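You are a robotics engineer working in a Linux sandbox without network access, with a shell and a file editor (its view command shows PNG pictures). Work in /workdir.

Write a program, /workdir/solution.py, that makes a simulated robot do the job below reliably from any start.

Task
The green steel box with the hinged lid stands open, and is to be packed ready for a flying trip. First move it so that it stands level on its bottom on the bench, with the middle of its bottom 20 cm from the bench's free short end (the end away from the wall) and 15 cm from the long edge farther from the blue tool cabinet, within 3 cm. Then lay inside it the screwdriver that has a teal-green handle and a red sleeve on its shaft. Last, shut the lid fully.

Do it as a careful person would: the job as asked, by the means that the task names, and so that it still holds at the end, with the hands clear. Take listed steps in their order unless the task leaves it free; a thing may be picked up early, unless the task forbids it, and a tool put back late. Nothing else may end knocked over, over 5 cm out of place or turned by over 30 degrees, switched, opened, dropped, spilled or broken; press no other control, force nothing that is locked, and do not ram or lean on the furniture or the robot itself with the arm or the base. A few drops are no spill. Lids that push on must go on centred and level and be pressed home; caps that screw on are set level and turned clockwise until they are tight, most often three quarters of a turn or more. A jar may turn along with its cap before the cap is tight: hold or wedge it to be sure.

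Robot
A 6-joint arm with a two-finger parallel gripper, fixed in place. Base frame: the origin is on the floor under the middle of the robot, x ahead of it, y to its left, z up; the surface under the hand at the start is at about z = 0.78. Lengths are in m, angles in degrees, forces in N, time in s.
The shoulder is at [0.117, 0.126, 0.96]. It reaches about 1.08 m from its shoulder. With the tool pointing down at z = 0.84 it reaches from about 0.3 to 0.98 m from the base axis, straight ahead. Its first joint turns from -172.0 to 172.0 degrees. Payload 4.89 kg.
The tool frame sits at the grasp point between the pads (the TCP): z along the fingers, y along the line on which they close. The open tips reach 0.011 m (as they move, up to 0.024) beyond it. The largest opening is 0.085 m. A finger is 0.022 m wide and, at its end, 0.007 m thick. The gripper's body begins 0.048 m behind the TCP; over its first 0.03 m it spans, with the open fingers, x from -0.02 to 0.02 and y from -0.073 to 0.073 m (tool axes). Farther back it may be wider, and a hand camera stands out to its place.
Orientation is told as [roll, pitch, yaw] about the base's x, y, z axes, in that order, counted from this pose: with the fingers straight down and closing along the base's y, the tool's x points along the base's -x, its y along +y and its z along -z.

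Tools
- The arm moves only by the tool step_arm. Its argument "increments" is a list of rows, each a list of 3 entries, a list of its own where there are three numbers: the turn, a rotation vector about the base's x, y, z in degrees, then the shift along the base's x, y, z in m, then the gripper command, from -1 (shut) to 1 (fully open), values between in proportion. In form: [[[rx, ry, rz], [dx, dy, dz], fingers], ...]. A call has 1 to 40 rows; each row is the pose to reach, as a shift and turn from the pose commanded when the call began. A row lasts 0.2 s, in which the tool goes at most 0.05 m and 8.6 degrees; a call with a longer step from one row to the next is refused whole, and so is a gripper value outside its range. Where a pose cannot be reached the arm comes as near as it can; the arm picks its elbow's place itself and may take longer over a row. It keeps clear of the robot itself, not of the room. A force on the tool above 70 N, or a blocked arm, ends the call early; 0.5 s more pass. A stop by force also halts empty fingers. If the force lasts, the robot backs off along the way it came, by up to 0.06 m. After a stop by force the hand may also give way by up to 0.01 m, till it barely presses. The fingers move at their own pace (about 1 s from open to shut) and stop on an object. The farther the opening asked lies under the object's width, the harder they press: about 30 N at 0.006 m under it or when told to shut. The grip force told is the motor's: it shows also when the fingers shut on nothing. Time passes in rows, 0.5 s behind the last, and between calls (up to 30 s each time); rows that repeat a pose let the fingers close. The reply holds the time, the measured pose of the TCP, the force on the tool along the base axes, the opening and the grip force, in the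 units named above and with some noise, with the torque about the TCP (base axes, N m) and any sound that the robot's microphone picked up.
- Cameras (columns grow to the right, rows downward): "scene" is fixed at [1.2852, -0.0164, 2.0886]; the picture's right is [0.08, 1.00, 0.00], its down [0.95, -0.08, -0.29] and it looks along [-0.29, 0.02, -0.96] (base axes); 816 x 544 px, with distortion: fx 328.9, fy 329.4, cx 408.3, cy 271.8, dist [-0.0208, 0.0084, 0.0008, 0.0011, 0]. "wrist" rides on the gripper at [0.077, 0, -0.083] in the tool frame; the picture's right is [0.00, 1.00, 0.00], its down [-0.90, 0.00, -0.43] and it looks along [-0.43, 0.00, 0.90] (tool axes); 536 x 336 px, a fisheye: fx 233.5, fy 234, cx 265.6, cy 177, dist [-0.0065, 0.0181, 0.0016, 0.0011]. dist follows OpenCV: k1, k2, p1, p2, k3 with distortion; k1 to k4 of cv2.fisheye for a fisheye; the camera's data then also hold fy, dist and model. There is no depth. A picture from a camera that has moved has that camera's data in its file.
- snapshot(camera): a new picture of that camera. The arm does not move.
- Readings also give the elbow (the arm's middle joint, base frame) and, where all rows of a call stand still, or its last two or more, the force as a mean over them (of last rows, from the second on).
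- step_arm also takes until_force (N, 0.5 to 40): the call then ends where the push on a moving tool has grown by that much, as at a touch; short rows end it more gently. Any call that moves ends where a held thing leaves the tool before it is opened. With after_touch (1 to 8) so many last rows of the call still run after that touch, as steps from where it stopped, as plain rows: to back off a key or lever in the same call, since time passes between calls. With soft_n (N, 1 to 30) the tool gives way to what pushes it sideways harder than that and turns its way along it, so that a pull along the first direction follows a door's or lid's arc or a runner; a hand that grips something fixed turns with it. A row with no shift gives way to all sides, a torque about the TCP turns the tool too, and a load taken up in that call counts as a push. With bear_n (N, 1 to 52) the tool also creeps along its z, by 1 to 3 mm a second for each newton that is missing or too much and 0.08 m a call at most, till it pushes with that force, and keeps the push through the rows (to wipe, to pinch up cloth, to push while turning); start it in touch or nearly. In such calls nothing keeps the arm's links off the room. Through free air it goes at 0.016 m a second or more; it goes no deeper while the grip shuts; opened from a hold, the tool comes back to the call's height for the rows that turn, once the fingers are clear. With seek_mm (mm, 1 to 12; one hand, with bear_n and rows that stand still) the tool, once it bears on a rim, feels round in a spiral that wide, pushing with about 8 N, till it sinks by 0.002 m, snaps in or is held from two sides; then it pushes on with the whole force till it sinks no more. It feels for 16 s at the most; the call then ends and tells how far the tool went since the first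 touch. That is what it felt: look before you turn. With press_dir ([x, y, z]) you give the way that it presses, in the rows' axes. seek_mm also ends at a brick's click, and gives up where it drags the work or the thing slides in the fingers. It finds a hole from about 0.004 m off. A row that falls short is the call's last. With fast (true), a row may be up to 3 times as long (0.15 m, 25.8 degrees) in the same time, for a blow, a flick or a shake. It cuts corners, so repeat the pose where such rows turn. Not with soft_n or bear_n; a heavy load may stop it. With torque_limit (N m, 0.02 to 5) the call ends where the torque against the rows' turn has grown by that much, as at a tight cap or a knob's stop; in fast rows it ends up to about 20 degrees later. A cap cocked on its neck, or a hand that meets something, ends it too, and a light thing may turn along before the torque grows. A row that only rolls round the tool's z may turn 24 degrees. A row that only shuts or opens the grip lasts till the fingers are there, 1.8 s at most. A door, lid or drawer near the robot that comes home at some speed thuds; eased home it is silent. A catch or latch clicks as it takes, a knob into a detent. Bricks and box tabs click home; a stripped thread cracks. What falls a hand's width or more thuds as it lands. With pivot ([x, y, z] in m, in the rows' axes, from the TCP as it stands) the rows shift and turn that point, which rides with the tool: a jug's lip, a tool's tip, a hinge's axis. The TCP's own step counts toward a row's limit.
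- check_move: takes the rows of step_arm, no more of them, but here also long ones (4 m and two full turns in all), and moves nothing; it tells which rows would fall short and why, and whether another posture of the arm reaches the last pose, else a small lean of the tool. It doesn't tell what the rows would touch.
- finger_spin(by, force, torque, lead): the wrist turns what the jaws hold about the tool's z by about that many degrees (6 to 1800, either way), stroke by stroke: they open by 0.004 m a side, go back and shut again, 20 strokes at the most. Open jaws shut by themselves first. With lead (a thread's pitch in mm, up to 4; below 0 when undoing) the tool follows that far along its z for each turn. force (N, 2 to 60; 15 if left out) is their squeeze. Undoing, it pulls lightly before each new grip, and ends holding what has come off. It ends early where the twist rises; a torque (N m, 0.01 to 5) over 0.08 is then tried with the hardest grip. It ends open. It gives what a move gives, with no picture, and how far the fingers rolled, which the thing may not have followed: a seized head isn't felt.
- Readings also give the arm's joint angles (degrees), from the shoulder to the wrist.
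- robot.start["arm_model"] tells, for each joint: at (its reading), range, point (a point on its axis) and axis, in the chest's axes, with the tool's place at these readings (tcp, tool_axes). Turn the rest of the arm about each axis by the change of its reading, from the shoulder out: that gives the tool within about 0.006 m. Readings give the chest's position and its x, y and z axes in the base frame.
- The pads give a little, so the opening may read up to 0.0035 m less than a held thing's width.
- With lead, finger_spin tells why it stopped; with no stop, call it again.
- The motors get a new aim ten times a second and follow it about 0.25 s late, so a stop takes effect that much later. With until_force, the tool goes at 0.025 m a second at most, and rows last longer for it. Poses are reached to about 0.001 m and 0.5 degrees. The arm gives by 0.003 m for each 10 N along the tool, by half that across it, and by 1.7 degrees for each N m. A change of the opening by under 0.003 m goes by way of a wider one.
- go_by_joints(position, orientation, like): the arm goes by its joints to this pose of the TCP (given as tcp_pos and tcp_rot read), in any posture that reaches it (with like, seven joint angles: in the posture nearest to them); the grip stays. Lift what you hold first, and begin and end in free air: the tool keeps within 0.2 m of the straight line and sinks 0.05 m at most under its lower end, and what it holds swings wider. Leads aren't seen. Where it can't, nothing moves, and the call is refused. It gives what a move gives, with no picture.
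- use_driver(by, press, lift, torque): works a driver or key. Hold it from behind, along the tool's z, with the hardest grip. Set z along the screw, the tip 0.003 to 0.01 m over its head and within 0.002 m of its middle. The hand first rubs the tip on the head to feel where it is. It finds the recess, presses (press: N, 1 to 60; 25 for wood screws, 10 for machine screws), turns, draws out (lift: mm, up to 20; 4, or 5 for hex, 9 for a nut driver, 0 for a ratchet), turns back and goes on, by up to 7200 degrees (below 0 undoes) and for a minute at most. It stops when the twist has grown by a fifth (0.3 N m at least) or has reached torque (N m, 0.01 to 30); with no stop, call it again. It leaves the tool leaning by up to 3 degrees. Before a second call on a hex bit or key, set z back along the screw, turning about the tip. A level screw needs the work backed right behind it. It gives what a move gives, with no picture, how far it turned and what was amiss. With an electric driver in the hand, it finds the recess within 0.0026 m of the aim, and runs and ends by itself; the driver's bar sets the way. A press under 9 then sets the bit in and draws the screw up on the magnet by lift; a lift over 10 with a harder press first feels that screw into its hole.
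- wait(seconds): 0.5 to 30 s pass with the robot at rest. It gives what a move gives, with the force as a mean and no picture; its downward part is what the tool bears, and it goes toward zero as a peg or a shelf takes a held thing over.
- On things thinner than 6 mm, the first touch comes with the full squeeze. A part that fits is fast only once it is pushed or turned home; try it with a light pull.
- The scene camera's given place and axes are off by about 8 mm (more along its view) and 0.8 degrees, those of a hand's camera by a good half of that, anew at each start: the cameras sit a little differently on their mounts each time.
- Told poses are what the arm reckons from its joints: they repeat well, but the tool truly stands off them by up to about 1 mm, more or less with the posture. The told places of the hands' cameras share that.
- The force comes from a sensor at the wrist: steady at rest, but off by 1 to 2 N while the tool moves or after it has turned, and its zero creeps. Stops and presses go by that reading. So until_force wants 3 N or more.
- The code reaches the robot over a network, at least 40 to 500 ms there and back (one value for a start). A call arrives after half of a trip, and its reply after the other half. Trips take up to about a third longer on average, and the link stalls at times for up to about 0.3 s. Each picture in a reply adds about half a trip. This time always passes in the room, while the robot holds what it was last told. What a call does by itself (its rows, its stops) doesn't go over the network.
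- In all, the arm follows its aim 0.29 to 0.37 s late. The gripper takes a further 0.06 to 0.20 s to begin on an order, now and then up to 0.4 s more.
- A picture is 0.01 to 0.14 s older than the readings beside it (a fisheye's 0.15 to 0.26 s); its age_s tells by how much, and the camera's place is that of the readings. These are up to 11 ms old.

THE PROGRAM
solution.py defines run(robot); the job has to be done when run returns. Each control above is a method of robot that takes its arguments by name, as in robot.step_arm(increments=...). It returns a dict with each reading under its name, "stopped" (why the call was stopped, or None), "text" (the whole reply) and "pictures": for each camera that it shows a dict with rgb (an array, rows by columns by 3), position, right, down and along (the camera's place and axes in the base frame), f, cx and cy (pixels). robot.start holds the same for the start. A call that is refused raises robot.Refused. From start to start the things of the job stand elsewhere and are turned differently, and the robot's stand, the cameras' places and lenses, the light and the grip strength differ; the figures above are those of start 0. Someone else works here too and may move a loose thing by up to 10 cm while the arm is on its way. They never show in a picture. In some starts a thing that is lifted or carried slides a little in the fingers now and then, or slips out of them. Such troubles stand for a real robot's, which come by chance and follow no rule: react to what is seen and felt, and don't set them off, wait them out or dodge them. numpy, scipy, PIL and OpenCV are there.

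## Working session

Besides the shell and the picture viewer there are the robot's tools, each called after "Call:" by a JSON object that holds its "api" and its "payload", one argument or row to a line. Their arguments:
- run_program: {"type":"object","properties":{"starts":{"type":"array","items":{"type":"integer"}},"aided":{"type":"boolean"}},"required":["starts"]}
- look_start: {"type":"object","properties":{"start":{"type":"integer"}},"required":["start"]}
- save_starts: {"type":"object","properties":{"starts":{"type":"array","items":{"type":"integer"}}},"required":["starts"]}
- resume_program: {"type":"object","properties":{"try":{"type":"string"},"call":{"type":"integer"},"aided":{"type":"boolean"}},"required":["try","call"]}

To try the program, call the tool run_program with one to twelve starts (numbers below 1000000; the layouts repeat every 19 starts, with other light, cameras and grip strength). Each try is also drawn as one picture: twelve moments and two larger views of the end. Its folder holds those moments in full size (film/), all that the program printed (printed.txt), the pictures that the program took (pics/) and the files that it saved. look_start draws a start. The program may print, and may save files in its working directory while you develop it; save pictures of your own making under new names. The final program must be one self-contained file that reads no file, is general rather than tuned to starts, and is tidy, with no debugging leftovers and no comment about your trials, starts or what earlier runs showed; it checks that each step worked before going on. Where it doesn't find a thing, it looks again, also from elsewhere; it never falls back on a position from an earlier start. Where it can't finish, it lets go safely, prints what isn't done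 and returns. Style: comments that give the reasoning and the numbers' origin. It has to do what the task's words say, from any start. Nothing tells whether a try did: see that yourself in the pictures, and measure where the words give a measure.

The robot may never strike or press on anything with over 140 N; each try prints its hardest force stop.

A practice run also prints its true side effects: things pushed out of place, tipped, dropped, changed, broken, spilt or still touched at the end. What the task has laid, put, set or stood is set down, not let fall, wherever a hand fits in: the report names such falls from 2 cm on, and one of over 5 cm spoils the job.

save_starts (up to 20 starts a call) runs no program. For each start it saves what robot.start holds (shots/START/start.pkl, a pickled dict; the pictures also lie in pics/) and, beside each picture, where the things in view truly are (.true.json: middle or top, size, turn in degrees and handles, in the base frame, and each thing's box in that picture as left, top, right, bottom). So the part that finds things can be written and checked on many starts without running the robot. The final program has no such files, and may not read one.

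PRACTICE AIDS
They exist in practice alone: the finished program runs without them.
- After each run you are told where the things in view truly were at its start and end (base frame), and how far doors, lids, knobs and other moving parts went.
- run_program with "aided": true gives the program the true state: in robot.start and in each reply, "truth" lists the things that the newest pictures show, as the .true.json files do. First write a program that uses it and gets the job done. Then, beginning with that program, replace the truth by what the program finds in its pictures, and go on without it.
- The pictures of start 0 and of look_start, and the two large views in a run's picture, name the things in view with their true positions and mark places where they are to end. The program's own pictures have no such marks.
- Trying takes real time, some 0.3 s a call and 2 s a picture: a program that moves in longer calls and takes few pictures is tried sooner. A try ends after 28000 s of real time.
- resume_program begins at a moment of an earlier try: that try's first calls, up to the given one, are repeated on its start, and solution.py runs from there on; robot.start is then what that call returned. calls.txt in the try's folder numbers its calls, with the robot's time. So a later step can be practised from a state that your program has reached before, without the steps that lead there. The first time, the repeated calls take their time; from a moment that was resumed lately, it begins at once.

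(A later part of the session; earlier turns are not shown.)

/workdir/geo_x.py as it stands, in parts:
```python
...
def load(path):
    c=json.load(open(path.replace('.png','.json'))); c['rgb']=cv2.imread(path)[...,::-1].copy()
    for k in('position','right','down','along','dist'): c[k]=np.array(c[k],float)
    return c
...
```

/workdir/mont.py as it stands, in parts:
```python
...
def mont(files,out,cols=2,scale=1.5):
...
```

```bash
cd /workdir && ls && cat aided2.py && cat motion_x.py && cat geo_x.py && cat mont.py && cat ev.py
```

```text
aided1.py
aided2.py
dump.py
ev.py
geo_x.py
mont.py
motion_x.py
pics
runs
sheet.py
shots
solution.py
start0
import numpy as np, cv2, math
from scipy.spatial.transform import Rotation as Rot
R0=np.diag([-1.,1,-1])
def ori(r=0,p=0,y=0): return Rot.from_euler('xyz',[r,p,y],degrees=True).as_matrix()@R0
class Arm:
    def __init__(s,robot):
        s.r=robot; s.last=robot.start; s.g=1.0 if robot.start['opening']>0.08 else -1
    @property
    def p(s): return np.array(s.last['tcp_pos'])
    @property
    def R(s): return ori(*s.last['tcp_rot'])
    def go(s,p=None,R=None,g=None,step=0.045,ang=8,hold=0,**k):
        p=s.p if p is None else np.array(p,float); R=s.R if R is None else R
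        if g is not None: s.g=g
        d=p-s.p; rv=Rot.from_matrix(R@s.R.T).as_rotvec(degrees=True)
        n=max(1,math.ceil(np.linalg.norm(d)/step),math.ceil(np.linalg.norm(rv)/ang))
        rows=[[list(rv*i/n),list(d*i/n),s.g] for i in range(1,n+1)]
        rows+=[rows[-1]]*hold
        s.last=s.r.step_arm(increments=rows,**k)
        s.say(); return s.last
    def say(s):
        l=s.last
        print({k:l[k] for k in('time_s','tcp_pos','tcp_rot','force','torque','opening','gripper_force','stopped')},list(l.get('pictures',{})))
    def snap(s,c='wrist'):
        s.pic=s.r.snapshot(camera=c); return s.pic
def thing(rep,name,key='centre'):
    for t in rep.get('truth',[]):
        if t['name']==name and key in t: return t
import pickle
def run(robot):
    a=Arm(robot); a.say=lambda:None
    log=[]; K={}
    def T(tag):
        a.snap(); log.append(dict(tag=tag,pic=a.pic['pictures']['wrist'],truth=a.pic['truth'],read={k:v for k,v in a.last.items() if k not in('pictures','truth')}))
        s=''
        for n,k in(('steel battery box','box'),('teal screwdriver','sd'),('battery box lid','lid')):
            t=thing(a.pic,n)
            if t: K[k]=t; s+=f" {k} {t['centre']} {t.get('yaw',t.get('now'))} {t.get('tilt','')}" if k!='lid' else f" lid {t['now']}"
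        l=a.last
        print(tag,l['time_s'],l['tcp_pos'],l['opening'],l['gripper_force'],'F',l['force'],s,(l['stopped'] or '')[:60],[x for x in l['text'].split('\n') if 'heard' in x])
    try: job(robot,a,T,K)
    finally: pickle.dump(log,open('log.pkl','wb'))
def ax(y): return np.array([math.cos(math.radians(y)),math.sin(math.radians(y)),0])
def job(robot,a,T,K):
    e=thing(robot.start,'bare bench edge','top')['top']; goal=np.array([e[0]-0.62+0.2,e[1]-0.125+0.15,0])
    K['box']=thing(robot.start,'steel battery box'); K['sd']=thing(robot.start,'teal screwdriver')
    for p,y in (([0.60,0.30,1.10],-70),([0.66,0.22,1.15],0),([0.62,0.12,1.12],90)):
        a.go(p,ori(0,0,y),hold=1); T('survey')
    B=lambda:np.array([*K['box']['centre'][:2],0])
    Z=lambda z:np.array([0,0,z])
    for it in range(4):
        b=B(); a.go([min(b[0]+0.03,0.86),b[1],1.12],ori(),g=1,hold=1); T('boxtop'); b=B(); y=K['box']['yaw']
        if np.linalg.norm(b-goal)<0.01: break
        w=b-0.1035*ax(y)
        if np.linalg.norm(w)>0.93:
            R=ori(0,-30,y); h=w+0.035*ax(y)
            a.go(h+Z(0.92),R,g=-1,hold=1); T('prehook'); 
            if np.linalg.norm(B()-b)>0.005: continue
            a.go(h+Z(0.848),R,until_force=5); T('hook')
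            a.go(h+Z(0.848)-0.13*ax(y),R,step=0.01); T('hooked'); a.go(a.p+0.01*ax(y)+Z(0.08)); continue
        R=ori(0,0,90+y)
        a.go(w+Z(1.0),R,g=0.1,hold=1); T('prewall')
        a.go(w+Z(0.895),R,hold=1); T('prewall2')
        if np.linalg.norm(B()-b)>0.005: a.go(a.p+Z(0.2)); continue
        a.go(w+Z(0.84),R,until_force=5); T('wall')
        if np.linalg.norm(B()-b)>0.005: a.go(a.p+Z(0.2)); continue
        a.go(g=-1); T('pinch'); a.go(w+Z(0.86),R,step=0.005,hold=2); T('lifted')
        d=goal-0.1035*ax(0)
        a.go(d+Z(0.86),ori(0,0,90),step=0.02,hold=2); T('carried')
        a.go(d+Z(0.835),ori(0,0,90),until_force=8); T('down'); a.go(g=0.1); a.go(a.p+Z(0.25))
    S=lambda:np.array([*K['sd']['centre'][:2],0])
    s0=S()
    for it in range(9):
        s=S(); y=K['sd']['yaw']; R=ori(0,0,y); shaft=np.linalg.norm(s-s0)<0.02; g=s+(0.054 if shaft else -0.036)*ax(y)
        if a.p[2]>1.0 or np.linalg.norm((a.p-g)[:2])>0.2: a.go(g+Z(1.08),R,g=1)
        a.go(g+Z(0.95),R,g=1,hold=1); T('sdtop')
        if np.linalg.norm(S()-s)>0.003: continue
        a.go(g+Z(0.85),R,g=-0.4 if shaft else -0.15,hold=1); T('presd')
        if np.linalg.norm(S()-s)>0.003: continue
        a.go(g+Z(0.8065),R,until_force=5); T('atsd')
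        if np.linalg.norm(S()-s)>0.003: a.go(a.p+Z(0.1)); continue
        if a.p[2]>0.811: a.go(a.p+Z(0.1)); s0=s; continue
        a.go(g=-1); T('sdpinch')
        if shaft:
            a.go(a.p+0.10*ax(y-3),step=0.006); T('sdslid'); a.go(g=-0.5); a.go(a.p+Z(0.1),hold=1); T('sdslid2'); continue
        a.go(a.p+Z(0.03),step=0.005,hold=1); T('sdlift')
        if a.last['opening']<0.002: continue
        a.go(a.p+Z(0.22),step=0.03,hold=1); T('sdhigh')
        if a.last['opening']<0.002: continue
        b=B(); a.go(b-0.036*ax(0)+Z(1.06),ori(),step=0.03,hold=1); T('sdoverbox')
        if a.last['opening']<0.002: continue
        b=B(); y=K['box']['yaw']; a.go(b-0.036*ax(y)+Z(0.90),ori(0,0,y),step=0.03,hold=1); T('sdoverbox2')
        if a.last['opening']<0.002: continue
        b=B(); a.go(b-0.036*ax(y)+Z(0.80),ori(0,0,y),until_force=4); T('sddown')
        a.go(g=-0.25); T('sdopen'); a.go(a.p+Z(0.12),hold=1); T('sdin'); a.go(a.p+Z(0.17),g=1,hold=1); T('sdin2')
        break
    b=B(); pv=np.array(K['lid']['pivot'])
    def pose(th,back=0):
        t=math.radians(th); u=np.array([0,-math.cos(t),math.sin(t)]); n=np.array([0,math.sin(t),math.cos(t)])
        R=ori(-(th-45),0,0); return pv+0.117*u+0.030*n-(0.016+back)*R[:,2],R
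    p,R=pose(105,0.10); a.go([p[0],p[1],1.12],R,g=-0.4); a.go(p,R,hold=1); T('prehandle'); pv=np.array(K['lid']['pivot'])
    a.go(*pose(105,0.03),hold=1); T('prehandle2')
    a.go(*pose(105),until_force=4); T('handle'); a.go(g=-1); T('handlepinch')
    for t0,t1 in((105,70),(70,35),(35,3)):
        rows=[]
        for th in np.linspace(t0,t1,11)[1:]:
            p,R=pose(th); rows.append([list(Rot.from_matrix(R@a.R.T).as_rotvec(degrees=True)),list(p-a.p),-1])
        a.last=robot.step_arm(increments=rows); T('arc')
    a.go(*pose(-1),until_force=4,step=0.0008); T('home'); a.go(g=-0.5); T('letgo'); a.go(*pose(0,0.06)); a.go(B()+Z(1.1),ori(),g=1,hold=1); T('end')
    a.go(B()+[-0.12,-0.15,1.0],ori(0,0,60),hold=1); T('endside')
import numpy as np, cv2, math
from scipy.spatial.transform import Rotation as Rot
R0=np.diag([-1.,1,-1])
def ori(r=0,p=0,y=0): return Rot.from_euler('xyz',[r,p,y],degrees=True).as_matrix()@R0
class Arm:
    def __init__(s,robot):
        s.r=robot; s.last=robot.start; s.g=1.0 if robot.start['opening']>0.08 else -1
    @property
    def p(s): return np.array(s.last['tcp_pos'])
    @property
    def R(s): return ori(*s.last['tcp_rot'])
    def go(s,p=None,R=None,g=None,step=0.045,ang=8,hold=0,**k):
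        p=s.p if p is None else np.array(p,float); R=s.R if R is None else R
        if g is not None: s.g=g
        d=p-s.p; rv=Rot.from_matrix(R@s.R.T).as_rotvec(degrees=True)
        n=max(1,math.ceil(np.linalg.norm(d)/step),math.ceil(np.linalg.norm(rv)/ang))
        rows=[[list(rv*i/n),list(d*i/n),s.g] for i in range(1,n+1)]
        rows+=[rows[-1]]*hold
        s.last=s.r.step_arm(increments=rows,**k)
        s.say(); return s.last
    def say(s):
        l=s.last
        print({k:l[k] for k in('time_s','tcp_pos','tcp_rot','force','torque','opening','gripper_force','stopped')},list(l.get('pictures',{})))
    def snap(s,c='wrist'):
        s.pic=s.r.snapshot(camera=c); return s.pic
def thing(rep,name,key='centre'):
    for t in rep.get('truth',[]):
        if t['name']==name and key in t: return t
import numpy as np,cv2,json
def load(path):
    c=json.load(open(path.replace('.png','.json'))); c['rgb']=cv2.imread(path)[...,::-1].copy()
    for k in('position','right','down','along','dist'): c[k]=np.array(c[k],float)
    return c
def proj(c,P):
    P=np.asarray(P,float); d=P-c['position']; X=d@c['right'];Y=d@c['down'];Z=d@c['along']
    if c['model']=='fisheye':
        r=np.hypot(X,Y); th=np.arctan2(r,Z); k=c['dist']; td=th*(1+k[0]*th**2+k[1]*th**4+k[2]*th**6+k[3]*th**8)
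        s=td/np.maximum(r,1e-9); return np.stack([c['cx']+c['f']*X*s,c['cy']+c['fy']*Y*s],-1)
    x=X/Z;y=Y/Z;r2=x*x+y*y;k1,k2,p1,p2,k3=c['dist'];g=1+k1*r2+k2*r2**2+k3*r2**3
    return np.stack([c['cx']+c['f']*(x*g+2*p1*x*y+p2*(r2+2*x*x)),c['cy']+c['fy']*(y*g+p1*(r2+2*y*y)+2*p2*x*y)],-1)
def poly(im,c,pts,col,sc=1,closed=True):
    pts=np.array(pts,float); n=len(pts)
    for i in range(n if closed else n-1):
        a,b=pts[i],pts[(i+1)%n]; q=(proj(c,a+np.linspace(0,1,20)[:,None]*(b-a))+.5)*sc-.5
        cv2.polylines(im,[np.round(q*16).astype(np.int32)],False,col,1,cv2.LINE_AA,4)
def rim(x,y,z=0.855): return [[x-.105,y-.07,z],[x+.105,y-.07,z],[x+.105,y+.07,z],[x-.105,y+.07,z]]
def ortho(c,origin,u,v,z,nu,nv,res):
    a,b=np.meshgrid((np.arange(nu)-nu/2)*res,(np.arange(nv)-nv/2)*res)
    P=np.array([origin[0],origin[1],z])+a[...,None]*np.array(u)+b[...,None]*np.array(v)
    q=proj(c,P).astype(np.float32)
    return cv2.remap(c['rgb'],q[...,0],q[...,1],cv2.INTER_CUBIC)
import sys,cv2,numpy as np,os
def mont(files,out,cols=2,scale=1.5):
    ims=[]
    for f in files:
        m=cv2.imread(f) if isinstance(f,str) else f
        m=cv2.resize(m,None,fx=scale,fy=scale,interpolation=cv2.INTER_CUBIC)
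        if isinstance(f,str): cv2.putText(m,f.split('/')[1][:12]+' '+os.path.basename(f)[:9],(5,20),0,0.6,(0,255,255),2)
        ims.append(m)
    h=max(m.shape[0] for m in ims); w=max(m.shape[1] for m in ims); rows=(len(ims)+cols-1)//cols
    o=np.zeros((rows*h,cols*w,3),np.uint8)
    for i,m in enumerate(ims): o[i//cols*h:i//cols*h+m.shape[0],i%cols*w:i%cols*w+m.shape[1]]=m
    cv2.imwrite(out,o)
if __name__=='__main__':
    mont(sys.argv[3:],'pics/m.png',int(sys.argv[1]),float(sys.argv[2]))
import pickle,sys,numpy as np
for r in sys.argv[1:]:
    L=pickle.load(open(f'{r}/log.pkl','rb')); K={}; print(r)
    for l in L:
        s=''
        for n,k in(('steel battery box','box'),('teal screwdriver','sd')):
            t=[t for t in l['truth'] if t['name']==n and 'centre' in t]
            if not t: continue
            t=t[0]; v=np.array(t['centre']+[t['yaw']/1000,t['tilt']/1000])
            if k in K and np.abs(v-K[k]).max()>0.0035 and not l['tag'].startswith(('arc','home')) and not(k=='sd' and l['tag'] in('sdoverbox2','sddown','sdopen','sdin')): s+=f" {k} {t['centre']} y{t['yaw']} t{t['tilt']}"
            K[k]=v
        if s: print('  ',l['tag'],l['read']['time_s'],round(l['read']['tcp_pos'][2],3),l['read']['opening'],s,(l['read']['stopped'] or '')[:45])
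```

View /workdir/start0/pics/000_scene.png

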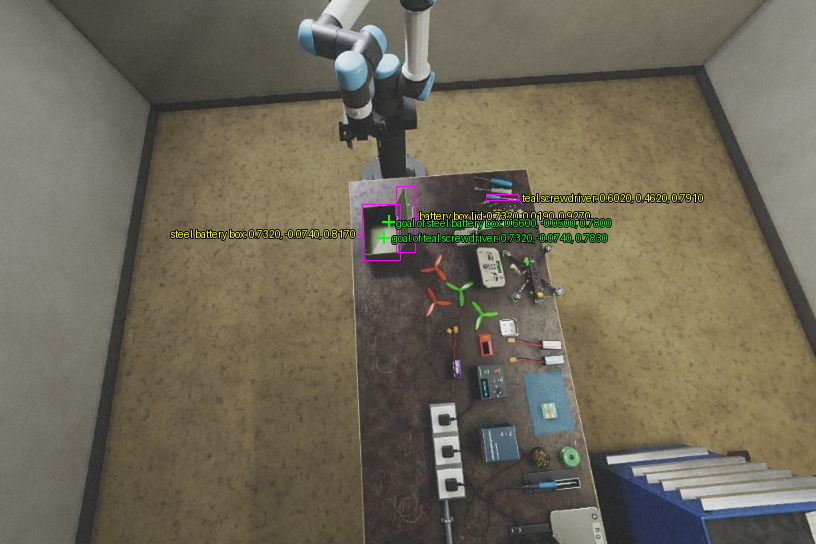

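```bash
cd /workdir && cat > lg.py <<'E'
import pickle,numpy as np,cv2
from mont import mont
def L(r): return pickle.load(open(f'runs/{r}/log.pkl','rb'))
def th(l,name,key='centre'):
    for t in l['truth']:
        if t['name']==name and key in t: return t
def bgr(l): return np.ascontiguousarray(l['pic']['rgb'][...,::-1])
def lab(im,s):
    im=im.copy(); cv2.putText(im,s,(4,14),0,0.45,(0,255,255),1); return im
E
python3 -c "
from lg import *
ims=[]
for r in ['009_start0','009_start1','009_start3']:
    for l in L(r)[:4]: ims.append(lab(bgr(l),r+l['tag']))
mont(ims,'pics/m.png',4,0.9)
l=L('009_start0')[0]; print({k:v for k,v in l['pic'].items() if k!='rgb'})
"
```

```text
{'position': array([0.5728, 0.3726, 1.1834]), 'right': array([0.94  , 0.3411, 0.0063]), 'down': array([ 0.3055, -0.8499,  0.4293]), 'along': array([ 0.1519, -0.4016, -0.9032]), 'f': 233.5, 'cx': 265.6, 'cy': 177.0, 'fy': 234.0, 'dist': array([-0.0065,  0.0181,  0.0016,  0.0011]), 'model': 'fisheye', 'age_s': 0.186}
```

View /workdir/pics/m.png

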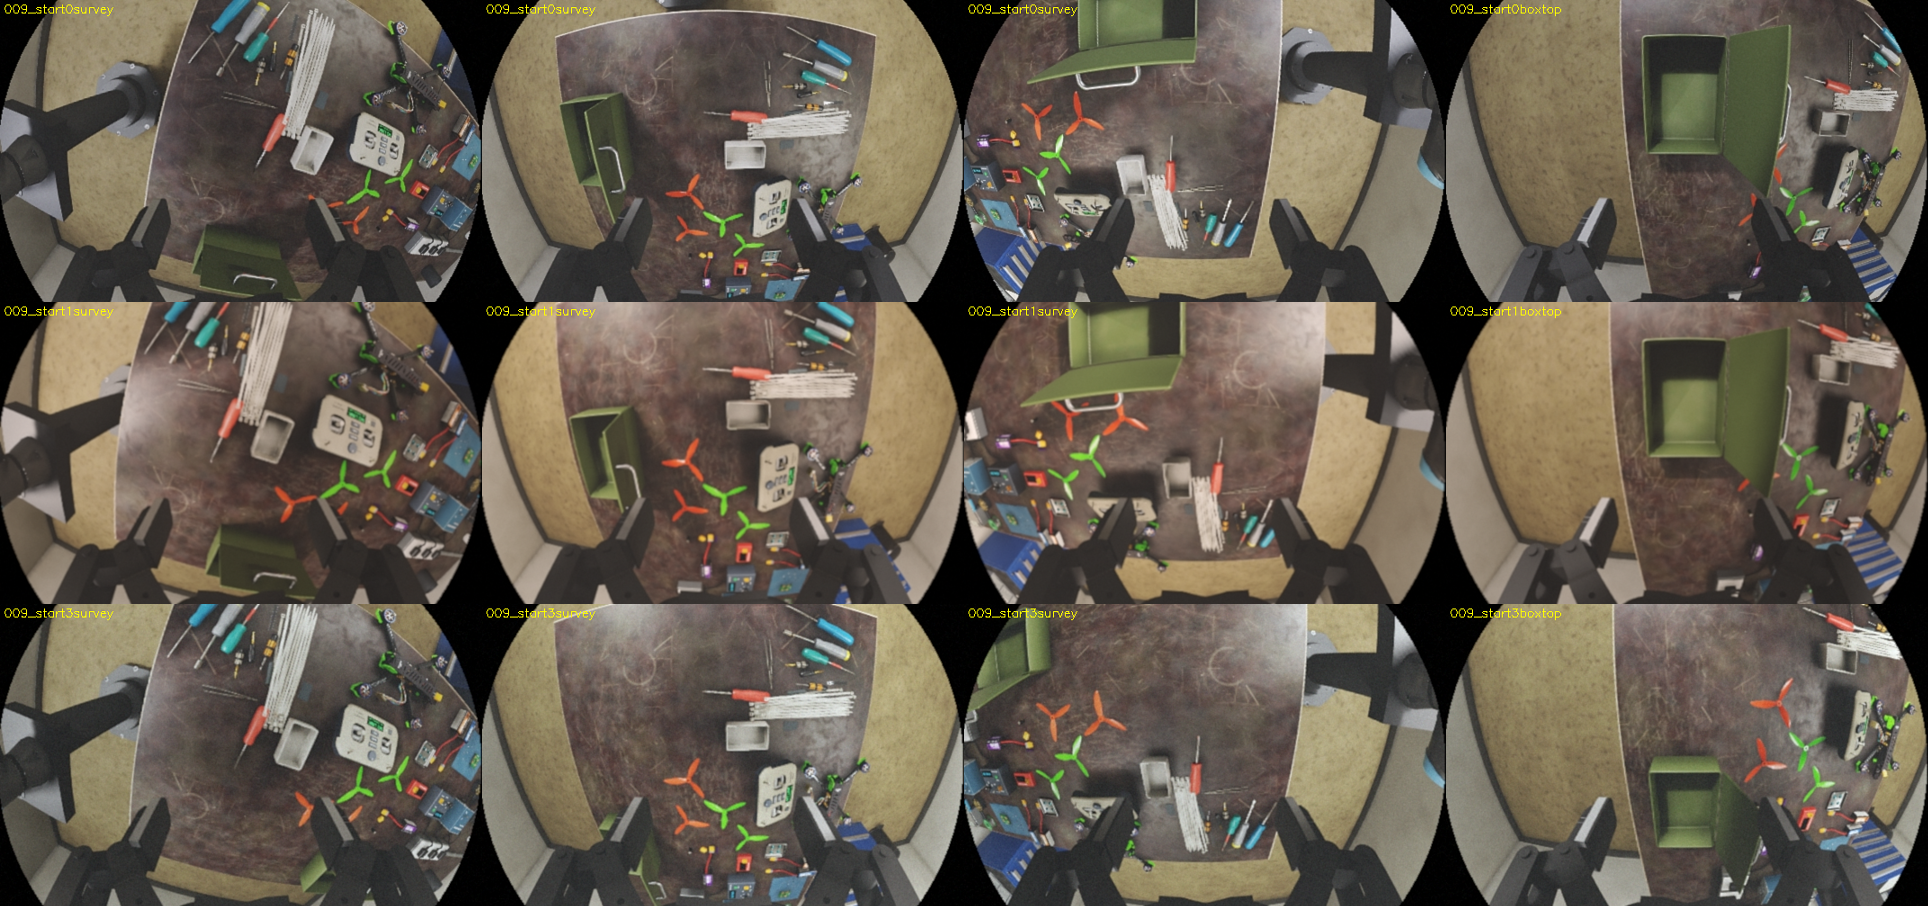

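```bash
cd /workdir && python3 -c "
from lg import *
Ls=L('009_start3'); print([l['tag'] for l in Ls])
ims=[lab(bgr(l),str(i)+l['tag']) for i,l in enumerate(Ls)]
mont(ims[3:23],'pics/m.png',4,0.9)
mont(ims[-20:],'pics/m2.png',4,0.9)
"
```

```text
['survey', 'survey', 'survey', 'boxtop', 'prehook', 'hook', 'hooked', 'boxtop', 'prewall', 'prewall2', 'boxtop', 'prewall', 'prewall2', 'wall', 'pinch', 'lifted', 'carried', 'down', 'boxtop', 'sdtop', 'presd', 'atsd', 'sdpinch', 'sdslid', 'sdslid2', 'sdtop', 'presd', 'atsd', 'sdpinch', 'sdlift', 'sdhigh', 'sdtop', 'presd', 'atsd', 'sdpinch', 'sdlift', 'sdhigh', 'sdoverbox', 'sdoverbox2', 'sddown', 'sdopen', 'sdin', 'sdin2', 'prehandle', 'prehandle2', 'handle', 'handlepinch', 'arc', 'arc', 'arc', 'home', 'letgo', 'end', 'endside']
```

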